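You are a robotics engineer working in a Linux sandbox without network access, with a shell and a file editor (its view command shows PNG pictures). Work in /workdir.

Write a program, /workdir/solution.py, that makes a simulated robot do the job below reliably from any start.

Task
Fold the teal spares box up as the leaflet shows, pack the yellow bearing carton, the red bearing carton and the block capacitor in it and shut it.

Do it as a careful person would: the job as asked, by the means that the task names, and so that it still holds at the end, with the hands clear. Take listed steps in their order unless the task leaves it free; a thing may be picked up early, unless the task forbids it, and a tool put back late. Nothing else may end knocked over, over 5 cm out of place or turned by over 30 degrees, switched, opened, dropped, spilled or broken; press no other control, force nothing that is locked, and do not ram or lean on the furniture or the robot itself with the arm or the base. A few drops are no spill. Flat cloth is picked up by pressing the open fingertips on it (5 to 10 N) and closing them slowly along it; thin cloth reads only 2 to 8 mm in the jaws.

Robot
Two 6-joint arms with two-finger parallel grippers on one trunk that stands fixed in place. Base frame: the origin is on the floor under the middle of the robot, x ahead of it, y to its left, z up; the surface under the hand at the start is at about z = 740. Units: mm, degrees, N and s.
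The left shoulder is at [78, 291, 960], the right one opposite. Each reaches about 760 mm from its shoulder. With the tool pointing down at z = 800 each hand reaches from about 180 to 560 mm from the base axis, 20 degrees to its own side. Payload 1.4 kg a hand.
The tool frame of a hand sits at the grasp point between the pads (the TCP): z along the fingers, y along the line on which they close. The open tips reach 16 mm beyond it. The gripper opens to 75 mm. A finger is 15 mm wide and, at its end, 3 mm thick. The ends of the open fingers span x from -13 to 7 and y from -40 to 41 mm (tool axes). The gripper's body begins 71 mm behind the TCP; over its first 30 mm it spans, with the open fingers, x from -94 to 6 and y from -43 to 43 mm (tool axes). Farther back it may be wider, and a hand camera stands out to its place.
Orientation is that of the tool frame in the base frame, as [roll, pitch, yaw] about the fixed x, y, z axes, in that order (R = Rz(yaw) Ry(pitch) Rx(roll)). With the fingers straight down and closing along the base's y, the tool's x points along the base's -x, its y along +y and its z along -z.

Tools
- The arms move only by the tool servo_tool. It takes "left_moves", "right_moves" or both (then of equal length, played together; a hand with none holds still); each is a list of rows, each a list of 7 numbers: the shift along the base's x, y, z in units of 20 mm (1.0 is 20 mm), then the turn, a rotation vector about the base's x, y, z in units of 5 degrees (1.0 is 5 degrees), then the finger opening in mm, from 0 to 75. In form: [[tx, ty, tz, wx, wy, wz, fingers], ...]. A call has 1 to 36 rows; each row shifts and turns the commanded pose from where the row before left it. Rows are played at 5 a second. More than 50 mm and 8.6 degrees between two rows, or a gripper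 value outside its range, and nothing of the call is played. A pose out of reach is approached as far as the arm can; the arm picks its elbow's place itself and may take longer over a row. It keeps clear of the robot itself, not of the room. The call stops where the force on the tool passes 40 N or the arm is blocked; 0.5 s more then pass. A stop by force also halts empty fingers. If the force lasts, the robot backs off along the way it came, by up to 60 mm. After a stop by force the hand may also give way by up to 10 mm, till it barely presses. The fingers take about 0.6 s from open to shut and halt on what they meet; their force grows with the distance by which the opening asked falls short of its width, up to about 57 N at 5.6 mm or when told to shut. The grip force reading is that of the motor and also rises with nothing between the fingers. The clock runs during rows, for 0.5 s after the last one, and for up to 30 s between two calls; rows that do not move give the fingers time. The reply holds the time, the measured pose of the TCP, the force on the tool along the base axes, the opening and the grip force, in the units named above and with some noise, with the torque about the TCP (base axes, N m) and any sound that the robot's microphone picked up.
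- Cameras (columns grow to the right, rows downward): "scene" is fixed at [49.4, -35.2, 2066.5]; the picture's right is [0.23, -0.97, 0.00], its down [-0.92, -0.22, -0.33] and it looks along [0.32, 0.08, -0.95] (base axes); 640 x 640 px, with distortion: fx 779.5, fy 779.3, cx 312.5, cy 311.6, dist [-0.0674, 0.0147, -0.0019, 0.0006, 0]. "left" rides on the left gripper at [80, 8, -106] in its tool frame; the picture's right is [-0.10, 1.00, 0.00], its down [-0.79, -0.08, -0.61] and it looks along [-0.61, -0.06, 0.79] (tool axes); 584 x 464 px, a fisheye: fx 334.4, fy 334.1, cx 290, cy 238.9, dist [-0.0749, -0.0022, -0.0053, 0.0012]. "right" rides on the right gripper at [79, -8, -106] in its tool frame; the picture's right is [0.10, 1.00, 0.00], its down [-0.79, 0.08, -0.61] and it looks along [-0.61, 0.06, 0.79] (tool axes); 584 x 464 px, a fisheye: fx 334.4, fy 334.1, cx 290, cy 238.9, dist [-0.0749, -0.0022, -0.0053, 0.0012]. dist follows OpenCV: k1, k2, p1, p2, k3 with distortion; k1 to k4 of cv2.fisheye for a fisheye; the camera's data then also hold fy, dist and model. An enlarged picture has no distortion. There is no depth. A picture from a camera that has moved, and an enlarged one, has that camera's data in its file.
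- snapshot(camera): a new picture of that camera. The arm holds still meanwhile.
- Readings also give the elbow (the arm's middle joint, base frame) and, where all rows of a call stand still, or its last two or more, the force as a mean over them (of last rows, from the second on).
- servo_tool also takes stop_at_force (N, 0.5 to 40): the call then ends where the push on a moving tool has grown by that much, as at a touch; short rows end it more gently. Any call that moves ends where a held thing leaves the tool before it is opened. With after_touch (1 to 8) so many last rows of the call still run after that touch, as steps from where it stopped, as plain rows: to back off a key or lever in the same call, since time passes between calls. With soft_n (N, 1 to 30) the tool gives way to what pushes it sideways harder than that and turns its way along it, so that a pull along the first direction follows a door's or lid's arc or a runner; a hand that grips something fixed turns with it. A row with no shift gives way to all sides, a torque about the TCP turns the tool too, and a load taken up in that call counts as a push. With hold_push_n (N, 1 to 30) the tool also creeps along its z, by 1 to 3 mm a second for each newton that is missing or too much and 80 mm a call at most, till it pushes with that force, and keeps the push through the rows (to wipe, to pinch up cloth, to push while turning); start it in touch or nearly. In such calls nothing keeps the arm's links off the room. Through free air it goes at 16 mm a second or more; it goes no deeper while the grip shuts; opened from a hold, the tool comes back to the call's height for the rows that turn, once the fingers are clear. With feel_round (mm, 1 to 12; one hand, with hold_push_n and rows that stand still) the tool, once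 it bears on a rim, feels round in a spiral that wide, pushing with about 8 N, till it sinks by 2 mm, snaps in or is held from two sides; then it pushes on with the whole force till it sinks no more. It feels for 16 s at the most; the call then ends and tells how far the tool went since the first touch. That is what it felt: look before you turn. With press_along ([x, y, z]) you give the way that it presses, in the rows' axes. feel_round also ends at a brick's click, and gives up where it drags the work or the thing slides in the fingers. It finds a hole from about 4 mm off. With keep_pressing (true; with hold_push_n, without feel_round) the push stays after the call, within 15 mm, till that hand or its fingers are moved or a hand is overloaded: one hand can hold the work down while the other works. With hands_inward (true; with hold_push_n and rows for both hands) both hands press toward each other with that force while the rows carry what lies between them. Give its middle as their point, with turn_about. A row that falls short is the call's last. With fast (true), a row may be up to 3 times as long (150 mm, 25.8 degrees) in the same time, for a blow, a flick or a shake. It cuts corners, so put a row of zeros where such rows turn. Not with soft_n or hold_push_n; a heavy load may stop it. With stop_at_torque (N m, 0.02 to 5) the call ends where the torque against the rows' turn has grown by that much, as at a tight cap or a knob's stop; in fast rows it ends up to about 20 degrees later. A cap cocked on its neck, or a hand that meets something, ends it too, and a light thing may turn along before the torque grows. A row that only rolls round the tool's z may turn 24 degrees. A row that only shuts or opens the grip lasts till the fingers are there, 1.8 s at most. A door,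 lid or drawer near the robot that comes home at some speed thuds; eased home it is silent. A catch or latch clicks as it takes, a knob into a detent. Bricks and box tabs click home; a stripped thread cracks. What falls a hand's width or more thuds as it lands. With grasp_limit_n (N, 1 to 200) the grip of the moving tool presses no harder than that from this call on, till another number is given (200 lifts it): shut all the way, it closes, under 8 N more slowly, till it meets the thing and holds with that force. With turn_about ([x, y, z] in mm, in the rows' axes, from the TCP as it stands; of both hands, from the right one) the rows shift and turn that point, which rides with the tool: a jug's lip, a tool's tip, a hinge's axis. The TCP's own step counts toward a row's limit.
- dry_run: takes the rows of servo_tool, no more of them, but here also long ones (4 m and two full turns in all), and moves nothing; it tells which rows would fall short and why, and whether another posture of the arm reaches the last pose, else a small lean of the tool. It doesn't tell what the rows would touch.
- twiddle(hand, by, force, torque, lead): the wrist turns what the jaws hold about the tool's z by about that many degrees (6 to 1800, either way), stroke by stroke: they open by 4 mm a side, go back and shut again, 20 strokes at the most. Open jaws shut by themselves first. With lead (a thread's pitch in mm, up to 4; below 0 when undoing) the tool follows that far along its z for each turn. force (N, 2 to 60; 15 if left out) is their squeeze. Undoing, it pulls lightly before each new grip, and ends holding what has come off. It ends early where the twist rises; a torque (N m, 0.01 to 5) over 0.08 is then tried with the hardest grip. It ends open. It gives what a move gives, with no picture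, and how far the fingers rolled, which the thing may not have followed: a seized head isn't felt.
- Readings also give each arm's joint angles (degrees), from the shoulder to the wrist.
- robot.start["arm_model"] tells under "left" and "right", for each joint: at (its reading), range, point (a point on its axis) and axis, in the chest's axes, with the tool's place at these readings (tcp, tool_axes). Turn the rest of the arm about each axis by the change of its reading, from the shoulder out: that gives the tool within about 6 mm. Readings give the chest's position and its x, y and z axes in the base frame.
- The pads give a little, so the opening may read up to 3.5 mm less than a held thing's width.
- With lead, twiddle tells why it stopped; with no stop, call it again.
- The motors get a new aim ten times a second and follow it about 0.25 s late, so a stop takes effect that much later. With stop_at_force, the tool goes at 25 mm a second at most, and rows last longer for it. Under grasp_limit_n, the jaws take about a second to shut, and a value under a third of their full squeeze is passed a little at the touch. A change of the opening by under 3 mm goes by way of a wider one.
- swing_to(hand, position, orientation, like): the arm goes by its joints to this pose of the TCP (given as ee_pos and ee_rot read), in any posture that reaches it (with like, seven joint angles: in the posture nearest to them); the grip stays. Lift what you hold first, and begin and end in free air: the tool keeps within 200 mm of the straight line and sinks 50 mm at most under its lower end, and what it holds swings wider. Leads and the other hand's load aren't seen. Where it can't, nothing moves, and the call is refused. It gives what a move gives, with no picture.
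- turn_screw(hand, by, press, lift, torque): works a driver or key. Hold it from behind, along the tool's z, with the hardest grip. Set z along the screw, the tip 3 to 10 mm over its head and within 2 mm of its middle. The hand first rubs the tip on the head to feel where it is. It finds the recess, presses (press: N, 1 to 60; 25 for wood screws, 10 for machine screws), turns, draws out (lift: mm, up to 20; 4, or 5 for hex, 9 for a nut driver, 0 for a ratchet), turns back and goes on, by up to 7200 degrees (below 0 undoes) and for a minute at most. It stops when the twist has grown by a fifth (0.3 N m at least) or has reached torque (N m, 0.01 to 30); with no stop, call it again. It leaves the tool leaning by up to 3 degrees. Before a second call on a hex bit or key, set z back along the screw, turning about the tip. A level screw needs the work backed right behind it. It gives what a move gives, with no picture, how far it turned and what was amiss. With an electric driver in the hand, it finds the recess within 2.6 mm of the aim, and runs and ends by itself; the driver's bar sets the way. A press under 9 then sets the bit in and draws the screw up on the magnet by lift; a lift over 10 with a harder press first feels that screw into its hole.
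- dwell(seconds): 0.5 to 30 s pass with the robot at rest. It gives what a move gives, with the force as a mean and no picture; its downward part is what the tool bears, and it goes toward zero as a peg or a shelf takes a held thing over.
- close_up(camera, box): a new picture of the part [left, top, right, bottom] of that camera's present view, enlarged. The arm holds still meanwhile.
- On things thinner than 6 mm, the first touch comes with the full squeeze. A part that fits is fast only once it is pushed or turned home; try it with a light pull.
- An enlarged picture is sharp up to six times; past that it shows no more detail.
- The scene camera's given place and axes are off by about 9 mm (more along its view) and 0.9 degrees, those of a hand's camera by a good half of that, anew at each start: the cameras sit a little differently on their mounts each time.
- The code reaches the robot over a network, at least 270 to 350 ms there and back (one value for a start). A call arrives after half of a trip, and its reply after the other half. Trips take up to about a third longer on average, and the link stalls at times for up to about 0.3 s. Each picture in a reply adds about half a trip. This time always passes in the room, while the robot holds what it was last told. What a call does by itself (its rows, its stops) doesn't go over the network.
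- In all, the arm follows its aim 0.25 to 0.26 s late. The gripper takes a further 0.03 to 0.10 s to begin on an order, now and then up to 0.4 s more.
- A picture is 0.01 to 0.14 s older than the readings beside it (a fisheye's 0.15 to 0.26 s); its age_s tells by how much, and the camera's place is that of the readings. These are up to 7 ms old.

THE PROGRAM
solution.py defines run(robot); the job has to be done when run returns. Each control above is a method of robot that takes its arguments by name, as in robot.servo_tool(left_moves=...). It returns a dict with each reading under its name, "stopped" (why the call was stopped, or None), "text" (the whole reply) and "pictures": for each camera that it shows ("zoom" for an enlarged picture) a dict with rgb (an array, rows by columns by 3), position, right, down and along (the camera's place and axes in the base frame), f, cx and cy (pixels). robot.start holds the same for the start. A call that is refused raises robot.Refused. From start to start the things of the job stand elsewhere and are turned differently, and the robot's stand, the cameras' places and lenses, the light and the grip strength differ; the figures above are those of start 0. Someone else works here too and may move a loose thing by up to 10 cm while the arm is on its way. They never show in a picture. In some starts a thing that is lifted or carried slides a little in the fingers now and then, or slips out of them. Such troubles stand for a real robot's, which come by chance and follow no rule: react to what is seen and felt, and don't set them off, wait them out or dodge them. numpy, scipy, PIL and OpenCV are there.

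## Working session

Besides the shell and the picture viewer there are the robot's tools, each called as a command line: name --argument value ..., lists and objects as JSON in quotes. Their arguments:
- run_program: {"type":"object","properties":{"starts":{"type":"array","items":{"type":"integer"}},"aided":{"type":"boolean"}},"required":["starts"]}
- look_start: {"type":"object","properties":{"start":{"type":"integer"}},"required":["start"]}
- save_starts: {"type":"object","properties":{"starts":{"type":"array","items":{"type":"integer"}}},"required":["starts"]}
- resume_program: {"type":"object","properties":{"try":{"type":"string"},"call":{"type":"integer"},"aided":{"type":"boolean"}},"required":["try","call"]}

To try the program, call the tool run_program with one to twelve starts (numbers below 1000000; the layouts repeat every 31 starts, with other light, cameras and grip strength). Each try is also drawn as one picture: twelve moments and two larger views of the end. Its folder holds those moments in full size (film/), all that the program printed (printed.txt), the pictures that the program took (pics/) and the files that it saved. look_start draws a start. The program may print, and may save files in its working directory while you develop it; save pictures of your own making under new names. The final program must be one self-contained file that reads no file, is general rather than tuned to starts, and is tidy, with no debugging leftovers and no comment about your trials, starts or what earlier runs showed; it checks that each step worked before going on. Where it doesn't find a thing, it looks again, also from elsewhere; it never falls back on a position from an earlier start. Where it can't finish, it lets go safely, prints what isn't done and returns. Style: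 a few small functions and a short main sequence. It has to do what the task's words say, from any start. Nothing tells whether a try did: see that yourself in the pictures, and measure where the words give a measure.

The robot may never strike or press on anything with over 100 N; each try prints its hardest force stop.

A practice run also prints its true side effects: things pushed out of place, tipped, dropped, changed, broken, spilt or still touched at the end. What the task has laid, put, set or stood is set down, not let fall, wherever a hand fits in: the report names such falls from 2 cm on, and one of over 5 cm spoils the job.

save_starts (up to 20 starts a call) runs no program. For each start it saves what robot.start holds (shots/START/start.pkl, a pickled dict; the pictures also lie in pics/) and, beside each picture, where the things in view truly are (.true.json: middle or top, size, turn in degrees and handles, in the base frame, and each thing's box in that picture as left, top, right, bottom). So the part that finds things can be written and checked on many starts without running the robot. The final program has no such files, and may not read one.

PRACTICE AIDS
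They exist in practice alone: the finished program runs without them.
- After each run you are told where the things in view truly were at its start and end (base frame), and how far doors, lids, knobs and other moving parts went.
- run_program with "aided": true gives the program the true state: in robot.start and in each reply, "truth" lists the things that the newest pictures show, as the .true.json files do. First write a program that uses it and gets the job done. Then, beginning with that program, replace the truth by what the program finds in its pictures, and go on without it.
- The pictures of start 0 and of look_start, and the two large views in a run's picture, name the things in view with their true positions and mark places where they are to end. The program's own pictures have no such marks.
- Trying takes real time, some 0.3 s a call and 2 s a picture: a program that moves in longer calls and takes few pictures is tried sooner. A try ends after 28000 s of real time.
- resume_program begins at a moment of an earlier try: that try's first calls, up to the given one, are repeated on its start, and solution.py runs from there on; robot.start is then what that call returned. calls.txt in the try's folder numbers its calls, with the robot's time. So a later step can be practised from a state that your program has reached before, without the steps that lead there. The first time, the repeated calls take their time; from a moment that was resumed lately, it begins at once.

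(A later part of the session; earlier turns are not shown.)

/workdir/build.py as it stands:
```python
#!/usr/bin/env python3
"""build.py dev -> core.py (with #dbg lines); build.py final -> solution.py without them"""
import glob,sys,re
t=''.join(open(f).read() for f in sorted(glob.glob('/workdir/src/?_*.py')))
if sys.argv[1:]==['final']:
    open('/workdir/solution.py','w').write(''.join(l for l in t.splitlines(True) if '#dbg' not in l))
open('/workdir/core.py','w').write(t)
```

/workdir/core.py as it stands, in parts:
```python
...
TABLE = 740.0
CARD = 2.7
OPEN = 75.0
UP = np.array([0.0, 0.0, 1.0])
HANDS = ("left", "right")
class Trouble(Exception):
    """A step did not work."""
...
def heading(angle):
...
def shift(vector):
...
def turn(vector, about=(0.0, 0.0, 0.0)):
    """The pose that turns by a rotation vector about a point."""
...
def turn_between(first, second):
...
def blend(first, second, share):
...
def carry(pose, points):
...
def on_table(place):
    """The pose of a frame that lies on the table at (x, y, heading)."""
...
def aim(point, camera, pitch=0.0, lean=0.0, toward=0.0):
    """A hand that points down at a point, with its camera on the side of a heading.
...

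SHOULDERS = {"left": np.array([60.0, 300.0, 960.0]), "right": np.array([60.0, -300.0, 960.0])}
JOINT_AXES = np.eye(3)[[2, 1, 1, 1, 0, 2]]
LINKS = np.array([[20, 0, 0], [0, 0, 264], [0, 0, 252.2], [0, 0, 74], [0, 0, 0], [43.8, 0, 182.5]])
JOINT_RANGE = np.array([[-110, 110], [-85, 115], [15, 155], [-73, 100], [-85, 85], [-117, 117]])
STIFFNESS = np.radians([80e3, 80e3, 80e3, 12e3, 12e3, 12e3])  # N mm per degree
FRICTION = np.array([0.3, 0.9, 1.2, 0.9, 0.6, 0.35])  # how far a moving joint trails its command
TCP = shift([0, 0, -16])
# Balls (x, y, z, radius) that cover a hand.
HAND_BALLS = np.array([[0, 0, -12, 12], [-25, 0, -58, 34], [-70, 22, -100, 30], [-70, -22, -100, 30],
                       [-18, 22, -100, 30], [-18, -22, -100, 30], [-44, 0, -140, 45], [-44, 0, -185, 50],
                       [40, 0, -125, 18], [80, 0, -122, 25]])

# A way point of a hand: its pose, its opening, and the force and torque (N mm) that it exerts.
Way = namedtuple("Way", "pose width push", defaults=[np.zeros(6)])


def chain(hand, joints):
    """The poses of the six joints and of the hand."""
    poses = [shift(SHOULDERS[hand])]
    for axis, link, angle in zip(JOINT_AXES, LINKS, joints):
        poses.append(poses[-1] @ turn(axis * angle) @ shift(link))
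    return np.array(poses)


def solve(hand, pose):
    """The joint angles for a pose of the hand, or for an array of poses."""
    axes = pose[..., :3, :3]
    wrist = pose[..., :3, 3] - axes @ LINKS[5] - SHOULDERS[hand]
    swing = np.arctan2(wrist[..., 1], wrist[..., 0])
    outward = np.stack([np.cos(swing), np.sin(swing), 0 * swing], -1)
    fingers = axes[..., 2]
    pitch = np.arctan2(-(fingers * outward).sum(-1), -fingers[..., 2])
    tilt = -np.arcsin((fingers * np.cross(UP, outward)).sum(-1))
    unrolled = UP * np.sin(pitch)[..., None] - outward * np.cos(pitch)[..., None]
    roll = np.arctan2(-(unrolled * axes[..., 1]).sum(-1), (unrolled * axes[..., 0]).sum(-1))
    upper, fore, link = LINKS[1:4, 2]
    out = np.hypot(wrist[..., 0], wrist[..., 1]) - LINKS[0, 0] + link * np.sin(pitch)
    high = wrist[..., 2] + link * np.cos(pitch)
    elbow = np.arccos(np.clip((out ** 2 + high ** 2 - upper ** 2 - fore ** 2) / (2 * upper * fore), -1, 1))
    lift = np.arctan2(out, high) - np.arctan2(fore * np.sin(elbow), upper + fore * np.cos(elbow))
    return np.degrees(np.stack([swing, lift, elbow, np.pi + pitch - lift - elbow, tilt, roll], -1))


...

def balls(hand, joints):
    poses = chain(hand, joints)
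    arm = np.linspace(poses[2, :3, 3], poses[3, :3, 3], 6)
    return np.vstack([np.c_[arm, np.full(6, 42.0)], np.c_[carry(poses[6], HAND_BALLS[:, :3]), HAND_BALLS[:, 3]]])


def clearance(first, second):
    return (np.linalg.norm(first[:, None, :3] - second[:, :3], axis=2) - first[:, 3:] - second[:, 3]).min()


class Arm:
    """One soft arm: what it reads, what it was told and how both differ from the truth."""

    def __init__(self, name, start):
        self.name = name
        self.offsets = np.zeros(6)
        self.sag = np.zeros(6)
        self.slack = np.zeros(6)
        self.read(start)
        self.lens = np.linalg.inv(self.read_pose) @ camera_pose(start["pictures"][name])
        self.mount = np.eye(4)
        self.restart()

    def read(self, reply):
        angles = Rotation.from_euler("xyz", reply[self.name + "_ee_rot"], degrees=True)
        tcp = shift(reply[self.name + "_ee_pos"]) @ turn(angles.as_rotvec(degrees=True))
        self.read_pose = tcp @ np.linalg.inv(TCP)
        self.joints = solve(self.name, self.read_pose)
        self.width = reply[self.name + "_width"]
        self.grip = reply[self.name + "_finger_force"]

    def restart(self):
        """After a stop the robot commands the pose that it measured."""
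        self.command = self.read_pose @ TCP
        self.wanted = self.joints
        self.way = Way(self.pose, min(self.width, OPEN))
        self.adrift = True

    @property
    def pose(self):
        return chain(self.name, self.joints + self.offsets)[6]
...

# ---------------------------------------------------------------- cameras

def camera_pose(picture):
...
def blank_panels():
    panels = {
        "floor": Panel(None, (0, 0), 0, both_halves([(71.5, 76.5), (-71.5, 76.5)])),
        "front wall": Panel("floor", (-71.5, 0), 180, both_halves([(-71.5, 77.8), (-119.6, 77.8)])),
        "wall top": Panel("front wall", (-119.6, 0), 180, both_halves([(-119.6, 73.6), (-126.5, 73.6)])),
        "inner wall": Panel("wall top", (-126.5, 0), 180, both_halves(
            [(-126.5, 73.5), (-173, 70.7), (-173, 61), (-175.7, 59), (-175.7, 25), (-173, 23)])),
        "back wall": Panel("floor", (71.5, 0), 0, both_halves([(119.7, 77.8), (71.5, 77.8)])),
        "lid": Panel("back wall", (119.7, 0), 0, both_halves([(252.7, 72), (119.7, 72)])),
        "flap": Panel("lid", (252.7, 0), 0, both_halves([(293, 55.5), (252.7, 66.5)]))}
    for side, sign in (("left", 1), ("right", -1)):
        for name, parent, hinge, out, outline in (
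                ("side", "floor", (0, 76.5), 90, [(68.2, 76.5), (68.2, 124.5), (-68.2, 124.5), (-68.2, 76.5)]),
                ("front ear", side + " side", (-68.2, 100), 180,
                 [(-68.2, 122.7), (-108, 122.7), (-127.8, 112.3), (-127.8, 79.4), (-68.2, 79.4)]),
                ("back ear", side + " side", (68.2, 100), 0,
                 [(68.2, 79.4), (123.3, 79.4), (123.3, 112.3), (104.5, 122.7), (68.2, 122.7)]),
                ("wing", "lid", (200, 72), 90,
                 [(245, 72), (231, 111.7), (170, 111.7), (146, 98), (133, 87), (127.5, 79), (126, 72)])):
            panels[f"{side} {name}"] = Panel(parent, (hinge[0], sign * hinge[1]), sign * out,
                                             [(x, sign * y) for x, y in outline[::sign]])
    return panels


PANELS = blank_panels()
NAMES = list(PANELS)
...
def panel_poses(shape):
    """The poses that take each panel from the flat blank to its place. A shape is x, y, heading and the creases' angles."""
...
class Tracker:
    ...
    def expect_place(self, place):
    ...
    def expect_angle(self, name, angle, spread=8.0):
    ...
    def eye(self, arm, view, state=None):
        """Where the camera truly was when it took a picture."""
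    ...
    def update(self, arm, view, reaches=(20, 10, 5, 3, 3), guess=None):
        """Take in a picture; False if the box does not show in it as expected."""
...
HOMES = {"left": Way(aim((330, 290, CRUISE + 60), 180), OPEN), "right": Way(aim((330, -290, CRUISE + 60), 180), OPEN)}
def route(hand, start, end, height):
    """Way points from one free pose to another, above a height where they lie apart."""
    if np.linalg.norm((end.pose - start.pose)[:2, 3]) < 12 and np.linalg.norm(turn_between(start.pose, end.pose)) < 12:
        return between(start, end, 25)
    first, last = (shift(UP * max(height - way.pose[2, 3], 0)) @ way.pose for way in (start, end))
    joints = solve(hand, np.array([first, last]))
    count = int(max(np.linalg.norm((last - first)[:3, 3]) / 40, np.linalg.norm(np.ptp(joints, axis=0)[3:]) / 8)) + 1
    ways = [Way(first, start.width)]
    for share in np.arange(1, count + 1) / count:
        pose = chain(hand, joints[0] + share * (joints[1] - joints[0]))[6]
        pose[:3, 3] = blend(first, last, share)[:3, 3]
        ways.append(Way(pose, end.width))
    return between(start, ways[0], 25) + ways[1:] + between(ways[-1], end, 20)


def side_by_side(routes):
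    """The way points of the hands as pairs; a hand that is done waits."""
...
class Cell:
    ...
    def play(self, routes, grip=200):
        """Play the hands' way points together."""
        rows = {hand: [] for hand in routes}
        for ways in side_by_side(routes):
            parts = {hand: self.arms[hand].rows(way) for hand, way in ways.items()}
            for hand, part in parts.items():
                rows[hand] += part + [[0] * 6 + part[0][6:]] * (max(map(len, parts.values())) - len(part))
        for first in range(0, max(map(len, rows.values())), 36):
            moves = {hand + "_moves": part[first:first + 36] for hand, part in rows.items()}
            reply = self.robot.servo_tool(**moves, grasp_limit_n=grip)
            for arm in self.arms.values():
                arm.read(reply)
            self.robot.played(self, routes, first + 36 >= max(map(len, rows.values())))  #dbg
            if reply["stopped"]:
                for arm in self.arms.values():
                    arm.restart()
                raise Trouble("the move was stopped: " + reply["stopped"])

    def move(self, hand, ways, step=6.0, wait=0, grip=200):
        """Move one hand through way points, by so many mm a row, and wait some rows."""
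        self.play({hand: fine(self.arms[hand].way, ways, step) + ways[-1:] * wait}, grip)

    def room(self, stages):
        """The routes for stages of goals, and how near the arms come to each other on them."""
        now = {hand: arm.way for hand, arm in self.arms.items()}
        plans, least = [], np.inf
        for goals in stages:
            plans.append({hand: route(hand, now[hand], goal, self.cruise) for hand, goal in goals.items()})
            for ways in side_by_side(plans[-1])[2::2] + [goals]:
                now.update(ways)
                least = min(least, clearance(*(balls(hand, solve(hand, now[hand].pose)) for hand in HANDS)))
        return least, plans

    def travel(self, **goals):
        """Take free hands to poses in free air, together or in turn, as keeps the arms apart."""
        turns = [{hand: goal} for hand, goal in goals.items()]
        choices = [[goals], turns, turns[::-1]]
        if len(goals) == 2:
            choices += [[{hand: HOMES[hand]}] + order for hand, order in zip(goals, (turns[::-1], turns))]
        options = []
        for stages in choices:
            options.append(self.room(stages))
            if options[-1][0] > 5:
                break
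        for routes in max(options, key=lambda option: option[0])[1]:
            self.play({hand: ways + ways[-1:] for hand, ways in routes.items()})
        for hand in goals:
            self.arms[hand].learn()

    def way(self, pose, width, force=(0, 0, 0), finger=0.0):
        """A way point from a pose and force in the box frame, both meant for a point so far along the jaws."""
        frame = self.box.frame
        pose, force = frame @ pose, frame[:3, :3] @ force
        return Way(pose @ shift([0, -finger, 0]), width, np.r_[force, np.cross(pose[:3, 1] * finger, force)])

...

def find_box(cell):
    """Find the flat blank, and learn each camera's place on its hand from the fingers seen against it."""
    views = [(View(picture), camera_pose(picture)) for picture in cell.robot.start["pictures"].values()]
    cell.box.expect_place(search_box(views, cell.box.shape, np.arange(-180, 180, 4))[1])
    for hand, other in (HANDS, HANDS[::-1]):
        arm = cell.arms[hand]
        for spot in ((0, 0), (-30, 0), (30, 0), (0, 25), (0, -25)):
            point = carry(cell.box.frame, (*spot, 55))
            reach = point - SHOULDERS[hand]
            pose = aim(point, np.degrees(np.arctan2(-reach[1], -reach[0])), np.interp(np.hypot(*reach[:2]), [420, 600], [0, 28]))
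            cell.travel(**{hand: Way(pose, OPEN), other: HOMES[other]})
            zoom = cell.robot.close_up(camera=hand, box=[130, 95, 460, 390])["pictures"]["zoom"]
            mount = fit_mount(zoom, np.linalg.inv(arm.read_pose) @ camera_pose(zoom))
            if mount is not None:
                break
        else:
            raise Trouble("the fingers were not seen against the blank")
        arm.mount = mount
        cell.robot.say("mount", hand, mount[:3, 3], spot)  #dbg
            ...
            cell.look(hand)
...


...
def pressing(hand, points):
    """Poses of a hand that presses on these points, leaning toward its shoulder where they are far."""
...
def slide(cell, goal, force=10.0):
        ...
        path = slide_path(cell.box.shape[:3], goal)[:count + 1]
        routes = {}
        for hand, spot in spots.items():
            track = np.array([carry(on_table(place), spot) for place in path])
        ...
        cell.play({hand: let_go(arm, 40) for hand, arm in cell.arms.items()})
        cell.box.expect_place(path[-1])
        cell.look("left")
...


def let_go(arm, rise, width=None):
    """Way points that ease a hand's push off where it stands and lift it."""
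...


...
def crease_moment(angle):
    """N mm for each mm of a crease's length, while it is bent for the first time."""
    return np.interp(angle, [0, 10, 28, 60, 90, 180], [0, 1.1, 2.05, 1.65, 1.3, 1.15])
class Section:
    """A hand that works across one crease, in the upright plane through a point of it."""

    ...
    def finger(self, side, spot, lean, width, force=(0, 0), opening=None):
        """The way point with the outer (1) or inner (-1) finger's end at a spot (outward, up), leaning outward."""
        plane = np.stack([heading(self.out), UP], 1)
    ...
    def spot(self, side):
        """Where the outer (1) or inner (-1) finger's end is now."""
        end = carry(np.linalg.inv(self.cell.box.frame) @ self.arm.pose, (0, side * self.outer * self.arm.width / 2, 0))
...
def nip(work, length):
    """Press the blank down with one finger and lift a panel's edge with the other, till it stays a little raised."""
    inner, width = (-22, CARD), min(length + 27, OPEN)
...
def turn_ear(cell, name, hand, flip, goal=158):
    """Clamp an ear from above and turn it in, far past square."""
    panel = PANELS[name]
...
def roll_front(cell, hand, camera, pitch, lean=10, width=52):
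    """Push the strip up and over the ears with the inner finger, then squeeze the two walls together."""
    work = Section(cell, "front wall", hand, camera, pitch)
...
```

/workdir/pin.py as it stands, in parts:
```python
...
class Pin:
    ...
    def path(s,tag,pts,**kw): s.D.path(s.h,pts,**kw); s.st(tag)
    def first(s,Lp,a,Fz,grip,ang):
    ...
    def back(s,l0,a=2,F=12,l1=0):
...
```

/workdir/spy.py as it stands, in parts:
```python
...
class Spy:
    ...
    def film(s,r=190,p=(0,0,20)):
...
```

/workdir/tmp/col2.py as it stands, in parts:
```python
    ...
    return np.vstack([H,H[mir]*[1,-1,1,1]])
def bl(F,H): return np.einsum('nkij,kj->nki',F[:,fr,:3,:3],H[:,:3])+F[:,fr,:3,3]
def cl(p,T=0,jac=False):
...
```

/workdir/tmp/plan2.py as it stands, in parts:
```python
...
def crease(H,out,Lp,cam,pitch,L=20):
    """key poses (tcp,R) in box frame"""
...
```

```bash
cd /workdir && sed -i 's/+F\[:,fr,:3,3\]$/+F[:,fr][:,:,:3,3]/' tmp/col2.py && python3 tmp/col2.py 1 2>&1 | tail -30; python3 tmp/col2.py -1 2>&1 | tail -30
```

```text
[[   6.    1.    0.  -10.   11.    0.]
 [   6.  -12.    0.  -59.   20.   10.]
 [   6.  -91.   30. -109.    7.   12.]
 [   6.   -9.   43.  -98.    9.   10.]
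 [   6.  -89.   64.  -88.    6.   24.]
 [   6.  -42.    0. -153.   13.    0.]
 [   6.  -46.    0. -173.   31.   41.]
 [   6.  -44.    0. -205.   32.   10.]
 [   6.   38.    0. -140.    4.    9.]
 [   6.   95.    0. -143.    8.   43.]
 [   4.  -68.    0.   -3.   34.  377.]
 [   4.   51.    0.   -1.   -3.    1.]
 [   4.   40.    0.  -40.   16.    4.]
 [   3.   12.    0.   15.   46.   80.]
 [   3.   -5.    0.  -39.   36.    4.]
 [   3.   -2.    0. -107.   28.    1.]
 [   3.    2.    0. -181.   34.    3.]
 [   6.  -91.  -30. -109.    7.   12.]
 [   6.   -9.  -43.  -98.    9.    8.]
 [   6.  -89.  -64.  -88.    6.   21.]]
hit [-14.  -9.  -7.  -2.   0.   2.   7.  12.  14.]
free [-6. -1.  4. 10. 15. 29. 44.]
14 [30 30] [-23.  46.  63.  62.   3. -98.] [ 40.  32.  92.  58.   4. -27.] (np.int64(9), np.int64(10))
-14 [0 0] [-44.  16. 120.  36. -10. 103.] [ 49.  30. 100.  34. -17.  17.] (np.int64(10), np.int64(10))
13 [75 30] [-41.  15. 109.  33.  12.  34.] [ 45.  25. 106.  56.  33. -90.] (np.int64(17), np.int64(10))
12 [75  0] [-47.  66.  43.  62. -14. -16.] [ 24.  40. 111.  27.  -0.  83.] (np.int64(10), np.int64(10))
12 [30  0] [-40.  66.  42.  85.   8. -89.] [19. 45. 69. 65. -4. 39.] (np.int64(10), np.int64(3))
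-11 [ 0 30] [-50.  34.  96.  28.   0.  67.] [ 34.  32.  88.  52.  11. -64.] (np.int64(10), np.int64(6))
[[   6.    1.    0.   -9.   11.    0.]
 [   6.  -14.    0.  -55.   19.    9.]
 [   6.  -89.   59.  -85.    7.   26.]
 [   6.  -13.   41.  -90.    9.    7.]
 [   6.  -48.   26. -101.    4.    2.]
 [   6.  -42.    0. -147.   13.    1.]
 [   6.  -46.    0. -168.   30.   44.]
 [   6.  -42.    0. -199.   30.    5.]
 [   6.   38.    0. -131.    6.    9.]
 [   6.   92.    0. -140.    8.   41.]
 [   4.   -5.    0.   -9.   32.   11.]
 [   4.  -70.    0.    6.   31.  225.]
 [   4.  -69.    0.  -16.   31.  176.]
 [   3.    8.    0.   12.   46.   78.]
 [   3.    1.    0.  -34.   35.    5.]
 [   3.   -5.    0. -110.   27.    1.]
 [   3.   -4.    0. -182.   31.    3.]
 [   6.  -89.  -59.  -85.    7.   22.]
 [   6.  -13.  -41.  -90.    9.    5.]
 [   6.  -48.  -26. -101.    4.    0.]]
hit [-12.  -7.  -6.  -2.   0.   2.   6.  15.  26.]
free [-5. -1.  4. 10. 16. 29. 48.]
26 [75 30] [-41.  15. 109.  33.  12.  34.] [ 45.  25. 106.  56.  33. -90.] (np.int64(17), np.int64(11))
17 [30 30] [-23.  46.  63.  62.   3. -98.] [ 40.  32.  92.  58.   4. -27.] (np.int64(9), np.int64(11))
16 [75  0] [-28.  49.  61.  55.  20.  37.] [33. 48. 65. 70. -0. 52.] (np.int64(17), np.int64(6))
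16 [30  0] [-40.  66.  42.  85.   8. -89.] [19. 45. 69. 65. -4. 39.] (np.int64(11), np.int64(3))
14 [ 0 30] [-62.  48.  76.  74. -18. 102.] [ 16.  12. 127.  31. -22.  -1.] (np.int64(11), np.int64(2))
-12 [0 0] [-44.  16. 120.  36. -10. 103.] [ 49.  30. 100.  34. -17.  17.] (np.int64(11), np.int64(11))
```

```bash
cd /workdir
cat tmp/fake.py; python3 - <<'E'
import pickle,numpy as np,json,glob
np.set_printoptions(precision=0,suppress=True,linewidth=200)
b=pickle.load(open('/workdir/tmp/boxposes.pkl','rb'))
for i in range(31):
    t=json.load(open(glob.glob(f'/workdir/shots/{i}/pics/*scene.true.json')[0])); t=t if isinstance(t,list) else t['things']
    it=[(x['name'][:9],[int(v) for v in x['centre'][:2]]) for x in t if 'carton' in x['name'] or 'capac' in x['name']]
    print(i,np.round(b[i][0][:2]),round(float(b[i][1])),*[x[1] for x in sorted(it)])
E
```

```text
import sys,pickle; sys.path.insert(0,'/workdir')
from core import *
import core
np.set_printoptions(precision=0,suppress=True,linewidth=200)
ST=pickle.load(open('/workdir/shots/0/start.pkl','rb'))
class Null:
    start=ST
    def __getattr__(s,k): return lambda *a,**k:None
class Fake(Cell):
    def __init__(s,place,angles={}):
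        super().__init__(Null()); s.box.shape[:3]=place; s.rec={h:[] for h in HANDS}; s.both=[]
        for n,a in angles.items(): s.box.expect_angle(n,a)
    def play(s,routes,grip=200):
        for ways in side_by_side(routes):
            for h,w in ways.items():
                a=s.arms[h]; a.way=w; a.joints=solve(h,w.pose); a.width=w.width; s.rec[h].append(w)
            s.both.append({h:a.way for h,a in s.arms.items()})
    def look(s,*a,**k): pass
def record(step,hand,*args,angles={}):
    """worker ways in the box frame"""
    c=Fake((0,0,0),angles); g=step(c,*args); w=next(g); c.arms[hand].way=w; c.rec[hand].append(w); next(g,None)
    return np.array([shift(-UP*TABLE)@w.pose for w in c.rec[hand]])
0 [426. -35.] 20 [477, 281] [488, 198] [535, -254]
1 [337. -52.] -94 [315, 234] [486, 214] [556, -289]
2 [373. -83.] -75 [370, 264] [503, 168] [595, -90]
3 [ 350. -139.] 52 [298, 204] [588, 133] [705, -292]
4 [298.  12.] 1 [424, 192] [545, 183] [391, -162]
5 [311.  77.] -27 [379, 251] [510, 153] [515, -318]
6 [363. -48.] -18 [450, 261] [486, 194] [470, -304]
7 [367. 101.] 14 [366, 276] [508, 351] [449, -144]
8 [ 490. -126.] 100 [505, 255] [604, 102] [397, -317]
9 [306. -44.] -84 [220, 192] [538, 162] [430, -473]
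10 [461.  64.] -64 [472, 277] [610, 295] [399, -334]
11 [301. -67.] 3 [217, 287] [518, 201] [539, -318]
12 [463.  41.] -30 [501, 194] [507, 311] [284, -86]
13 [425. -50.] -10 [395, 227] [650, 260] [459, -247]
14 [ 415. -161.] -47 [427, 266] [527, 192] [395, -395]
15 [ 472. -115.] -19 [400, 142] [489, 52] [240, -287]
16 [327. -21.] -12 [244, 212] [434, 222] [376, -274]
17 [ 419. -137.] -21 [489, 119] [559, 155] [615, -359]
18 [343. -24.] -104 [475, 174] [595, 101] [723, -255]
19 [427. -17.] 54 [432, 289] [607, 349] [571, -164]
20 [403. -59.] -131 [419, 452] [552, 269] [418, -336]
21 [295.  31.] 12 [273, 284] [428, 211] [531, -145]
22 [484.   2.] -67 [335, 324] [542, 443] [280, -210]
23 [ 467. -171.] 5 [292, 84] [400, 79] [462, -390]
24 [338.  85.] -8 [352, 239] [390, 416] [492, -229]
25 [415.  31.] -20 [510, 224] [606, 188] [733, -196]
26 [324. -62.] 2 [433, 146] [445, 252] [558, -224]
27 [ 382. -102.] -98 [483, 325] [498, 165] [584, -357]
28 [ 424. -132.] 74 [370, 194] [466, 344] [573, -312]
29 [498. -47.] -52 [275, -6] [483, 138] [421, -384]
30 [319. -86.] -13 [411, 148] [548, 320] [657, -267]
```

```bash
cd /workdir && python3 - <<'E'
import re
p='src/a_base.py'; t=open(p).read()
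a=t.index('SHOULDERS = {'); b=t.index('def solve(')
t=t[:a]+'''SHOULDERS = {"left": np.array([60.0, 300.0, 960.0]), "right": np.array([60.0, -300.0, 960.0])}
JOINT_AXES = np.eye(3)[[2, 1, 1, 1, 0, 2]]
LINKS = np.array([[20, 0, 0], [0, 0, 264], [0, 0, 252.2], [0, 0, 74], [0, 0, 0], [43.8, 0, 182.5]])
JOINT_RANGE = np.array([[-110, 110], [-85, 115], [20, 155], [-73, 100], [-85, 85], [-117, 117]])
STIFFNESS = np.radians([80e3, 80e3, 80e3, 12e3, 12e3, 12e3])  # N mm per degree
FRICTION = np.array([0.12, 0.35, 0.28, 0.34, 0.24, 0.18])  # how far a moving joint trails its command
TCP = shift([0, 0, -16])
# Balls (link, x, y, z, radius) that cover the forearm, the wrist, the hand and its camera.
BALLS = np.array([[3, 0, 0, -180, 34], [3, 0, 0, -110, 30], [3, 0, 0, -40, 36], [3, 10, 0, 14, 46], [4, 0, 0, -9, 32],
                  [4, -68, 0, -3, 35], [6, -44, 0, -170, 31], [6, -44, 0, -125, 31], [6, -13, 0, -57, 20], [6, 0, 0, -10, 11],
                  [6, -89, 60, -87, 8], [6, -89, -60, -87, 8], [6, -80, 0, -95, 18], [6, -10, 42, -95, 10],
                  [6, -10, -42, -95, 10], [6, 38, 0, -135, 8], [6, 87, 0, -133, 15]])

# A way point of a hand: its pose, its opening, and the force and torque (N mm) that it exerts.
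Way = namedtuple("Way", "pose width push", defaults=[np.zeros(6)])


def chain(hand, joints):
    """The poses of the shoulder and of the six links, the last being the hand; joints may be an array of postures."""
    poses = [np.broadcast_to(shift(SHOULDERS[hand]), (*joints.shape[:-1], 4, 4))]
    for axis, link, angles in zip(JOINT_AXES, LINKS, np.moveaxis(np.radians(joints), -1, 0)):
        skew = np.pad(np.cross(np.eye(3), axis), (0, 1))
        turned = np.eye(4) + np.multiply.outer(np.sin(angles), skew) + np.multiply.outer(1 - np.cos(angles), skew @ skew)
        poses.append(poses[-1] @ turned @ shift(link))
    return np.stack(poses, -3)


'''+t[b:]
a=t.index('def balls('); b=t.index('# ---------------------------------------------------------------- cameras')
t=t[:a]+'''def balls(hand, joints):
    poses = np.take(chain(hand, joints), BALLS[:, 0], -3)
    return np.einsum("...kij,kj->...ki", poses[..., :3, :3], BALLS[:, 1:4]) + poses[..., :3, 3]


def clearance(left, right):
    """How far the arms are apart in each pair of postures."""
    apart = np.linalg.norm(balls("left", left)[..., None, :] - balls("right", right)[..., None, :, :], axis=-1)
    return (apart - BALLS[:, 4:] - BALLS[:, 4]).min((-2, -1))


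def give(hand, joints, push):
    """By how much the soft joints give way when the hand pushes."""
    poses = chain(hand, joints)
    axes = np.einsum("...kij,kj->...ki", poses[..., :6, :3, :3], JOINT_AXES)
    levers = np.cross(axes, poses[..., 6:, :3, 3] - poses[..., :6, :3, 3])
    return np.einsum("...kj,...j->...k", np.concatenate([levers, axes], -1), push) / STIFFNESS


class Arm:
    """One soft arm: what it reads, what it was told and how both differ from the truth."""

    def __init__(self, name, start):
        self.name = name
        self.offsets = np.zeros(6)
        self.slack = np.zeros(6)
        self.read(start)
        self.lens = np.linalg.inv(self.read_pose) @ camera_pose(start["pictures"][name])
        self.mount = np.eye(4)
        self.restart()

    def read(self, reply):
        angles = Rotation.from_euler("xyz", reply[self.name + "_ee_rot"], degrees=True)
        tcp = shift(reply[self.name + "_ee_pos"]) @ turn(angles.as_rotvec(degrees=True))
        self.read_pose = tcp @ np.linalg.inv(TCP)
        self.joints = solve(self.name, self.read_pose)
        self.width = reply[self.name + "_width"]
        self.grip = reply[self.name + "_finger_force"]

    def restart(self):
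        """After a stop the robot commands about the pose that it measured."""
        self.command = self.read_pose @ TCP
        self.wanted = self.joints
        self.way = Way(self.pose, min(self.width, OPEN))
        self.adrift = True

    @property
    def pose(self):
        return chain(self.name, self.joints + self.offsets)[6]

    def rows(self, way):
        """The rows that take the hand to a way point and make it push with its force."""
        joints = solve(self.name, way.pose)
        wanted = joints - self.offsets
        self.slack = np.clip(self.slack + (wanted - self.wanted) / 0.3, -1, 1)
        command = chain(self.name, wanted + FRICTION * self.slack + give(self.name, joints, way.push))[6] @ TCP
        step = np.r_[(command - self.command)[:3, 3] / 20, turn_between(self.command, command) / 5]
        count = int(max(np.linalg.norm(step[:3]) / 2.45, np.linalg.norm(step[3:]) / 1.7)) + 1
        self.command, self.wanted, self.way = command, wanted, way
        return [[*map(float, step / count), float(way.width)]] * count


def steps_between(first, second, step):
    """How many rows it takes between two way points, at step mm a row and with a gentle change of force."""
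    return int(max(np.linalg.norm((second.pose - first.pose)[:3, 3]) / step,
                   np.linalg.norm(turn_between(first.pose, second.pose)) / 7,
                   np.linalg.norm((second.push - first.push)[:3]) / 5) - 1e-6) + 1


def between(first, second, count):
    return [Way(blend(first.pose, second.pose, share), second.width, first.push + share * (second.push - first.push))
            for share in np.arange(1, count + 1) / count]


def line(first, second, step):
    return between(first, second, steps_between(first, second, step))


'''+t[b:]
open(p,'w').write(t)

p='src/c_cell.py'; t=open(p).read()
t=t.replace('between(start, end, 25)','line(start, end, 25)').replace('between(start, ways[0], 25) + ways[1:] + between(ways[-1], end, 20)','line(start, ways[0], 25) + ways[1:] + line(ways[-1], end, 20)')
a=t.index('            if reply["stopped"]:'); b=t.index('    def way(self, pose')
t=t[:a]+'''            if reply["stopped"]:
                for arm in self.arms.values():
                    arm.restart()
                raise Trouble("a move was stopped: " + reply["stopped"])
            for hand in routes:
                if f"{hand} hand out of reach" in reply["text"]:
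                    self.arms[hand].adrift = True
                    raise Trouble(f"the {hand} hand could not get where it should")

    def move(self, plans, step=6.0, wait=0, grip=200):
        """Move hands in step through equally many way points, by so many mm a row, and wait some rows."""
        routes = {hand: [self.arms[hand].way] for hand in plans}
        for goals in side_by_side(plans):
            count = max(steps_between(routes[hand][-1], goal, step) for hand, goal in goals.items())
            for hand, goal in goals.items():
                routes[hand] += between(routes[hand][-1], goal, count)
        self.play({hand: ways[1:] + ways[-1:] * wait for hand, ways in routes.items()}, grip)

    def settle(self, arm):
        """In free air, make the robot's command a known one again by naming it outright."""
        arm.restart()
        angles = Rotation.from_matrix(arm.command[:3, :3]).as_euler("xyz", degrees=True)
        arm.read(self.robot.swing_to(hand=arm.name, position=arm.command[:3, 3].tolist(), orientation=angles.tolist()))
        arm.adrift = False

    def room(self, stages):
        """The routes for stages of goals, and how near the arms come to each other on them."""
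        now = {hand: arm.way for hand, arm in self.arms.items()}
        plans, passed = [], []
        for goals in stages:
            plans.append({hand: route(hand, now[hand], goal, self.cruise) for hand, goal in goals.items()})
            for ways in side_by_side(plans[-1]):
                now.update(ways)
                passed.append([solve(hand, now[hand].pose) for hand in HANDS])
        return clearance(*np.moveaxis(passed, 1, 0)).min(), plans

    def travel(self, **goals):
        """Take free hands to poses in free air, together or in turn, as keeps the arms apart."""
        for hand in goals:
            if self.arms[hand].adrift:
                self.settle(self.arms[hand])
        turns = [{hand: goal} for hand, goal in goals.items()]
        choices = [[goals], turns, turns[::-1]]
        if len(goals) == 2:
            choices += [[{hand: HOMES[hand]}] + order for hand, order in zip(goals, (turns[::-1], turns))]
        options = []
        for stages in choices:
            options.append(self.room(stages))
            if options[-1][0] > 22:
                break
        for routes in max(options, key=lambda option: option[0])[1]:
            self.play({hand: ways + ways[-1:] for hand, ways in routes.items()})

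'''+t[b:]
a=t.index('        routes = {}\n        for hand, spot in spots.items():'); b=t.index('        cell.box.expect_place(path[-1])')
t=t[:a]+'''        landing, stroke = {}, {}
        for hand, spot in spots.items():
            track = np.array([carry(on_table(place), spot) for place in path])
            poses, ahead = pressing(hand, track), np.gradient(track, axis=0)
            pushes = force * (0.55 * ahead / np.linalg.norm(ahead, axis=1)[:, None] - UP)
            landing[hand] = Way(poses[0], 0, np.r_[-force * UP, 0, 0, 0])
            stroke[hand] = [Way(pose, 0, np.r_[push, 0, 0, 0]) for pose, push in zip(poses, pushes)]
            stroke[hand] += stroke[hand][-1:] + [landing[hand]._replace(pose=poses[-1])]
        press_down(cell, landing)
        cell.play(stroke)
        let_go(cell, HANDS, 40)
'''+t[b:]
a=t.index('def let_go(')
t=t[:a].rstrip()+'\n'
t=t.replace('''def find_box(cell):''','''def raised(way, height):
    return Way(shift(UP * height) @ way.pose, way.width)


def press_down(cell, goals):
    """Lower hands gently on to what lies under them and build up their push."""
    cell.move({hand: [raised(way, 9)] for hand, way in goals.items()}, step=16)
    cell.move({hand: [raised(way, 0), way._replace(push=way.push / 6), way] for hand, way in goals.items()}, step=3.5)


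def let_go(cell, hands, height):
    """Ease the hands' push off where they stand, and lift them."""
    plans = {}
    for hand in hands:
        arm = cell.arms[hand]
        eased = raised(arm.way, 0)
        eased.pose[:2, 3] = arm.pose[:2, 3]
        plans[hand] = [eased, raised(eased, 6), raised(eased, height)]
    cell.move(plans, step=18)


def find_box(cell):''')
open(p,'w').write(t)
E
cat > src/d_fold.py <<'E'


# ---------------------------------------------------------------- folding

POKER_LEAN = 16.0


def crease_moment(angle):
    """N mm for each mm of a crease's length, while it is bent for the first time."""
    return np.interp(angle, [0, 10, 28, 60, 90, 180], [0, 1.1, 2.05, 1.65, 1.3, 1.15])


def along_and_normal(angle):
    return heading(angle)[:2], heading(angle + 90)[:2]


class Section:
    """A hand that works across one crease, in the upright plane through a point of it."""

    def __init__(self, cell, name, hand, camera, pitch):
        self.cell, self.name, self.hand, self.arm = cell, name, hand, cell.arms[hand]
        panel = PANELS[name]
        self.camera, self.pitch, self.out = panel.out + camera, pitch, panel.out
        self.hinge = np.array([*panel.hinge, 0.0])
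        self.outer = np.sign(aim((0, 0, 0), self.camera)[:3, 1] @ heading(self.out))
        outline = np.array(panel.outline) - panel.hinge
        self.length, self.span = (outline @ heading(self.out)[:2]).max(), np.ptp(outline @ heading(self.out + 90)[:2])

    def finger(self, side, spot, lean, width, force=(0, 0), opening=None):
        """The way point with the outer (1) or inner (-1) finger's end at a spot (outward, up), leaning outward."""
        plane = np.stack([heading(self.out), UP], 1)
        pose = aim(self.hinge + plane @ spot, self.camera, self.pitch, lean, self.out)
        return self.cell.way(pose, width if opening is None else opening, plane @ force, side * self.outer * width / 2)

    def poker(self, spot, force=(0, 0)):
        """The way point with the shut fingers' end at a spot."""
        return self.finger(0, spot, POKER_LEAN, 0, force)

    def spot(self, side=0):
        """Where the outer (1) or inner (-1) finger's end is now."""
        end = carry(np.linalg.inv(self.cell.box.frame) @ self.arm.pose, (0, side * self.outer * self.arm.width / 2, 0))
        return np.array([(end - self.hinge) @ heading(self.out), end[2]])

    def pushing(self, angle, share=1.0):
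        """The way point that bends the panel at an angle: on its edge up to upright, then on its back."""
        along, normal = along_and_normal(angle)
        radius = self.length - np.interp(angle, [75, 100], [0, 11])
        contact = [0, CARD / 2] + radius * along - CARD / 2 * normal
        spot = contact + np.interp(angle, [75, 100], [1, 0]) * np.array([3.5, -5]) - np.interp(angle, [75, 100], [0, 2.5]) * normal
        dip = np.interp(angle, [8, 20, 30, 60, 85, 100, 150, 180], [-8, 0, 6, 12, 30, 35, 72, 90])
        force = crease_moment(max(angle, 22)) * self.span / radius / np.sin(np.radians(max(angle, 22) - dip))
        return self.poker(spot, -share * force * heading(dip)[:2])

    def move(self, ways, **how):
        self.cell.move({self.hand: ways}, **how)


def nip_start(work):
    return work.finger(-1, (-22, 62), 2, min(work.length + 27, OPEN))


def nip(work):
    """Press the blank down with one finger and lift a panel's edge with the other, till it stays a little raised."""
    inner, width = (-22, CARD), min(work.length + 27, OPEN)
    level = np.degrees(CARD / width) + 0.4
    rest = work.finger(-1, inner, level, width)._replace(push=np.r_[-10 * UP, 0, 0, 0])
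    press_down(work.cell, {work.hand: rest})
    work.move([work.finger(-1, inner, level, work.length + 22, opening=0)._replace(push=rest.push)], wait=4, grip=5)
    width = work.length + 20
    work.move([work.finger(-1, inner, lean, width, (0, -25), 0) for lean in (level, 0, -4, -8, -12, -15, -18)], grip=15)
    work.move([work.finger(-1, inner, -18, width, (0, -force), OPEN) for force in (15, 5, 1)]
              + [work.finger(-1, (-22, 40), -8, width, opening=OPEN)], step=13)


def push_start(work):
    return work.poker((work.length + 11, 62))


def push_over(cell, works, goal):
    """Push raised edges toward their creases till the panels stand, then bend each far over so that it stays up."""
    def together(ways, **how):
        cell.move({work.hand: ways(work) for work in works}, **how)

    press_down(cell, {work.hand: work.poker((work.length + 11, 0), (0, -2)) for work in works})
    together(lambda work: [work.poker((work.length + 3, 0.5), (-force, -1.5)) for force in (0.5, 3, 6)], step=3)
    for part in np.split(np.r_[8, 8:40:4, 40:101:7.5], 3):  #dbg
        together(lambda work: [work.pushing(angle) for angle in part])  #dbg
    #together(lambda work: [work.pushing(angle) for angle in np.r_[8, 8:40:4, 40:101:7.5]])
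    for work in works:
        work.move([work.pushing(angle) for angle in np.linspace(100, goal, 10)], wait=1)
        for share in (1.8, 2.6, 3.4):
            far, high = work.spot() - [0, CARD / 2]
            reached = np.degrees(np.arctan2(high, far) + np.arcsin(3.9 / max(np.hypot(far, high), 4))) % 360
            cell.robot.say("swept", work.spot(), reached, share)  #dbg
            if reached > goal - 4:
                break
            work.move([work.pushing(goal, share)], wait=1)
        work.move([work.pushing(angle, 0.3) for angle in np.linspace(goal, 100, 6)], step=10)
    together(lambda work: [work.pushing(100, 0), work.poker((22, 40)), work.poker((25, 70))], step=12)
    for work in works:
        cell.box.expect_angle(work.name, 0.61 * goal - 10)


def holding(cell, hold, force=0.0):
    spot, *posture = hold
    return cell.way(aim((*spot, CARD), *posture), 0, (0, 0, -force))


def raise_pair(cell, jobs, goal):
    """Stand two opposite panels up; each hand bears the push of the other."""
    works = [Section(cell, *job) for job in jobs]
    for work, other in (works, works[::-1]):
        cell.travel(**{work.hand: nip_start(work), other.hand: other.poker((other.length + 50, 85))})
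        cell.look(work.hand)
        nip(work)
    cell.travel(**{work.hand: push_start(work) for work in works})
    for work in works:
        cell.look(work.hand)
    push_over(cell, works, goal)


def take_hold(cell, hand, start, hold, force):
    """Bring one hand to the start of its work, and hold the blank down with the other."""
    other = HANDS[hand == "left"]
    cell.travel(**{hand: start, other: raised(holding(cell, hold), 62)})
    cell.look(other)
    press_down(cell, {other: holding(cell, hold, force)})
    cell.look(hand)
    return other


def raise_flap(cell, job, hold, goal):
    work = Section(cell, *job)
    cell.travel(**{work.hand: nip_start(work), HANDS[work.hand == "left"]: raised(holding(cell, hold), 62)})
    cell.look(work.hand)
    nip(work)
    other = take_hold(cell, work.hand, push_start(work), hold, 24)
    push_over(cell, [work], goal)
    let_go(cell, [other], 62)


def turn_ear(cell, name, hand, flip, hold, goal=150):
    """Clamp an ear from above and turn it in, far past square."""
    panel = PANELS[name]
    sense = -np.sign(panel.hinge[0] * panel.hinge[1])
    corner = np.array([panel.hinge[0], 76.5 * np.sign(panel.hinge[1]), 0])

    def clamping(angle, width, rise=0.0):
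        toward = panel.out + sense * angle
        return cell.way(aim(corner + 36 * heading(toward) + (29 + rise) * UP, toward + flip), width)

    def astride(rise):
        flat = corner + 36 * heading(panel.out) + (0, 38 * np.sign(panel.hinge[1]), CARD / 2)
        way = clamping(max(cell.box.angle(name), 0), 44, rise)
        way.pose[:2, 3] = carry(panel_poses(cell.box.shape)[NAMES.index(name)], flat)[:2]
        return way

    other = take_hold(cell, hand, astride(45), hold, 10)
    start = max(cell.box.angle(name), 0)
    cell.move({hand: [astride(22), astride(0)]}, step=9, wait=1)
    cell.move({hand: [clamping(start, 0)]}, wait=3, grip=30)
    cell.move({hand: [clamping(angle, 0, 1.5) for angle in np.linspace(start, goal, 24)]}, wait=2, grip=30)
    cell.robot.say("ear max")  #dbg
    cell.move({hand: [clamping(angle, 0) for angle in np.linspace(goal, 88, 10)]}, grip=30)
    cell.move({hand: [clamping(88, 30), clamping(88, 30), clamping(88, 30, 45)]}, step=14)
    cell.box.expect_angle(name, 82)
    let_go(cell, [other], 62)


def lift_strip(work, length, goal, lean=18, width=28):
    """Get the outer finger under the end of a row of panels, and sweep it up about the first crease."""
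    def sweeping(angle, force, preload=0.0):
        along, normal = along_and_normal(angle)
        spot = length * along - np.interp(angle, [0, 25, 70], [2, 6, 18]) * heading(90 - lean)[:2]
        return work.finger(1, spot + CARD / 2 * ([0, 1] - normal), lean, width, force * normal - preload * along)

    press_down(work.cell, {work.hand: work.finger(1, (length + 7, 0.5), lean, width, (0, -2.5))})
    work.move([work.finger(1, (length, 1), lean, width, force) for force in ((-1, -2), (-4, -2), (-6, -1))], step=3)
    for part in np.array_split(np.r_[1:10:2, 12:goal:5], 4):
        work.move([sweeping(angle, crease_moment(0.75 * angle) * work.span / length, np.interp(angle, [0, 20, 45], [6, 5, 0]))
                   for angle in part], step=10)
    work.move([sweeping(angle, max(angle - 55, 0) / 25) for angle in np.linspace(goal, 48, 8)], step=14)


def roll_front(work):
    """Push the strip up and over the ears with the inner finger, then squeeze the two walls together."""
    def rolling(angle, force):
        along, normal = along_and_normal(90 + angle)
        spot = (-3.4, 49.5) + 34 * along - 4.8 * normal
        width = 3 * round(np.interp(angle, [90, 150], [46, 30]) / 3)
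        return work.finger(-1, spot, np.interp(angle, [100, 150], [20, 6]), width, force * (normal - 0.4 * along))

    work.move([work.finger(-1, (85, 105), 20, 45), work.finger(-1, (85, 62), 20, 45)], step=12)
    work.move([work.finger(-1, spot, 20, 45, (-force, 0)) for spot, force in
               (((62, 64), 0), ((40, 74), 1), ((18, 81), 2), ((4, 82), 2.5))], step=9)
    work.cell.robot.say("upright", work.spot(-1))  #dbg
    for part in np.split(np.linspace(10, 150, 15), 5):
        work.move([rolling(angle, np.interp(angle, [0, 50, 140], [2.5, 7, 5])) for angle in part], step=8)
        work.cell.robot.say("roll", part[-1], work.spot(-1))  #dbg
    work.cell.robot.film()  #dbg
    work.move([work.finger(0, (-3.4 - 0.2 * opening, 18), 0, opening) for opening in (24, 16)], wait=1)
    work.move([work.finger(0, (-3.4, 18), 0, 0)], wait=4, grip=40)
    work.move([work.finger(0, (-3.4, height), 0, 30) for height in (18, 18, 18, 75)], step=14)


def fold_front(cell, job, hold):
    work = Section(cell, *job)
    other = take_hold(cell, work.hand, work.finger(1, (108, 62), 18, 28), hold, 24)
    lift_strip(work, 101.5, 100)
    work.move([work.finger(1, (85, 70), 18, 28), work.finger(1, (100, 105), 18, 28)], step=14)
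    roll_front(work)
    for name in ("front wall", "wall top", "inner wall"):
        cell.box.expect_angle(name, 90, 3)
    let_go(cell, [other], 62)
E
./build.py && cat > tmp/fake.py <<'E'
import sys,pickle,itertools; sys.path.insert(0,'/workdir')
from core import *
import core
np.set_printoptions(precision=0,suppress=True,linewidth=200)
ST=pickle.load(open('/workdir/shots/0/start.pkl','rb'))
class Null:
    start=ST
    def __getattr__(s,k): return lambda *a,**k:None
class FArm:
    def __init__(s,n): s.name=n; s.way=Way(np.eye(4),0); s.adrift=False; s.grip=20
    pose=property(lambda s:s.way.pose); width=property(lambda s:s.way.width)
class Fake(Cell):
    """records both hands' ways in the box frame (box at the origin)"""
    def __init__(s,angles={}):
        super().__init__(Null()); s.arms={h:FArm(h) for h in HANDS}; s.both=[]
        for n,a in angles.items(): s.box.expect_angle(n,a)
    def play(s,routes,grip=200):
        for ways in side_by_side(routes):
            for h,w in ways.items(): s.arms[h].way=w
            s.both.append([a.way for a in s.arms.values()])
    def travel(s,**g): s.play({h:[w] for h,w in g.items()})
    def look(s,*a,**k): pass
def record(fn,*args,angles={},every=3):
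    c=Fake(angles); fn(c,*args); b=c.both[::every]+c.both[-1:]
    return np.array([[shift(-UP*TABLE)@w.pose for w in x] for x in b]),np.array([[w.push for w in x] for x in b])
def postures(rec,place,k):
    P,F=rec; T=on_table(place); h=HANDS[k]; q=solve(h,T@P[:,k]); f=(F[:,k].reshape(-1,2,3)@T[:3,:3].T).reshape(-1,6)
    return np.concatenate([q,q+give(h,q,f)])
def single(h,q):
    """joint margin (deg), room margin (mm)"""
    jm=np.minimum(q-JOINT_RANGE[:,0],JOINT_RANGE[:,1]-q).min(); b=balls(h,q); r=BALLS[:,4]
    body=np.maximum(b[...,0]-r-165,b[...,2]-r-885).min()
    leaf=np.maximum(570+.3*(b[...,2]-740)-b[...,0]-r,-30-b[...,1]-r)[:len(q)//2].min()
    return jm,body,leaf
def margins(rec,place):
    q=[postures(rec,place,k) for k in (0,1)]; s=[single(h,x) for h,x in zip(HANDS,q)]
    return np.array([s[0][0],s[1][0],min(s[0][1],s[1][1]),min(s[0][2],s[1][2]),clearance(*q).min()])
SC=np.array([2,2,1,1.5,1])
def score(m): return (m*SC).min()
E
cat > tmp/opt4.py <<'E'
from fake import *
def pair(a,b,goal,xs,ys,us):
    opts=[(k,p) for k in (90,-90) for p in (-15,0,15)]
    R={}
    for (k1,p1),(k2,p2) in itertools.product(opts,opts):
        R[k1,p1,k2,p2]=record(raise_pair,[(a,'left',k1,p1),(b,'right',k2,p2)],goal,every=5)
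    for u in us:
        best=[]
        for x in xs:
            for y in ys:
                pl=(x,y,u)
                ql={o:postures(R[o+opts[0]],pl,0) for o in opts}; qr={o:postures(R[opts[0]+o],pl,1) for o in opts}
                sl={o:single('left',q) for o,q in ql.items()}; sr={o:single('right',q) for o,q in qr.items()}
                c=[]
                for o1,o2 in itertools.product(opts,opts):
                    if min(sl[o1])<0 or min(sr[o2])<0: continue
                    m=margins(R[o1+o2],pl); c.append((score(m)-.1*(abs(o1[1])+abs(o2[1])),pl,o1+o2,m))
                if c: best.append(max(c,key=lambda x:x[0]))
        for b_ in sorted(best,key=lambda x:-x[0])[:4]: print(round(b_[0]),*b_[1:])
if sys.argv[1]=='s': pair('left side','right side',145,(340,370,400),(-30,10,50,90),(-15,-30,-45,-60,-75))
else:
    for u in (-30,-45,-60,-75):
        d=-200*heading(u); pair('left wing','right wing',178,[round(x+d[0]) for x in (370,400,430,460)],[round(y+d[1]) for y in (-60,-20,20,60)],(u,))
E
cd tmp; (time python3 opt4.py s > o1.txt 2>&1) 2>&1 | grep real & python3 opt4.py w > o2.txt 2>&1; wait; cat o1.txt; echo; cat o2.txt
```

```text
real	0m10.338s
46 (400, 10, -15) (90, 0, -90, 15) [25. 33. 47. 33. 50.]
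45 (400, 50, -15) (90, 0, -90, 15) [24. 26. 48. 31. 50.]
43 (400, -30, -15) (90, 15, -90, 15) [44. 34. 46. 69. 46.]
42 (370, -30, -15) (90, 15, -90, 0) [47. 29. 53. 99. 44.]
36 (370, -30, -30) (90, 15, -90, -15) [42. 20. 58. 52. 47.]
31 (400, 10, -30) (90, 15, -90, 0) [36. 19. 53. 22. 42.]
31 (400, -30, -30) (90, 15, -90, 0) [37. 24. 53. 22. 43.]
29 (370, 10, -30) (90, 15, -90, -15) [41. 16. 57. 52. 47.]
17 (370, -30, -45) (90, 15, -90, -15) [23. 25. 28. 14. 44.]
17 (370, 10, -45) (90, 15, -90, -15) [26. 23. 28. 14. 44.]
17 (370, 90, -45) (90, 15, -90, -15) [24. 15. 28. 14. 44.]
17 (370, 50, -45) (90, 15, -90, -15) [25. 20. 28. 14. 44.]

40 (227, 40, -30) (90, 15, -90, 0) [37. 26. 53. 28. 42.]
40 (227, 80, -30) (90, 15, -90, 0) [38. 21. 53. 28. 41.]
39 (197, 40, -30) (90, 15, -90, -15) [43. 21. 64. 58. 44.]
32 (197, 80, -30) (90, 15, -90, -15) [43. 17. 64. 58. 44.]
30 (229, 81, -45) (90, 15, -90, -15) [20. 27. 38. 22. 40.]
30 (229, 161, -45) (90, 15, -90, -15) [28. 21. 37. 22. 40.]
30 (229, 121, -45) (90, 15, -90, -15) [27. 24. 38. 22. 40.]
30 (229, 201, -45) (90, 15, -90, -15) [27. 17. 37. 22. 38.]
```

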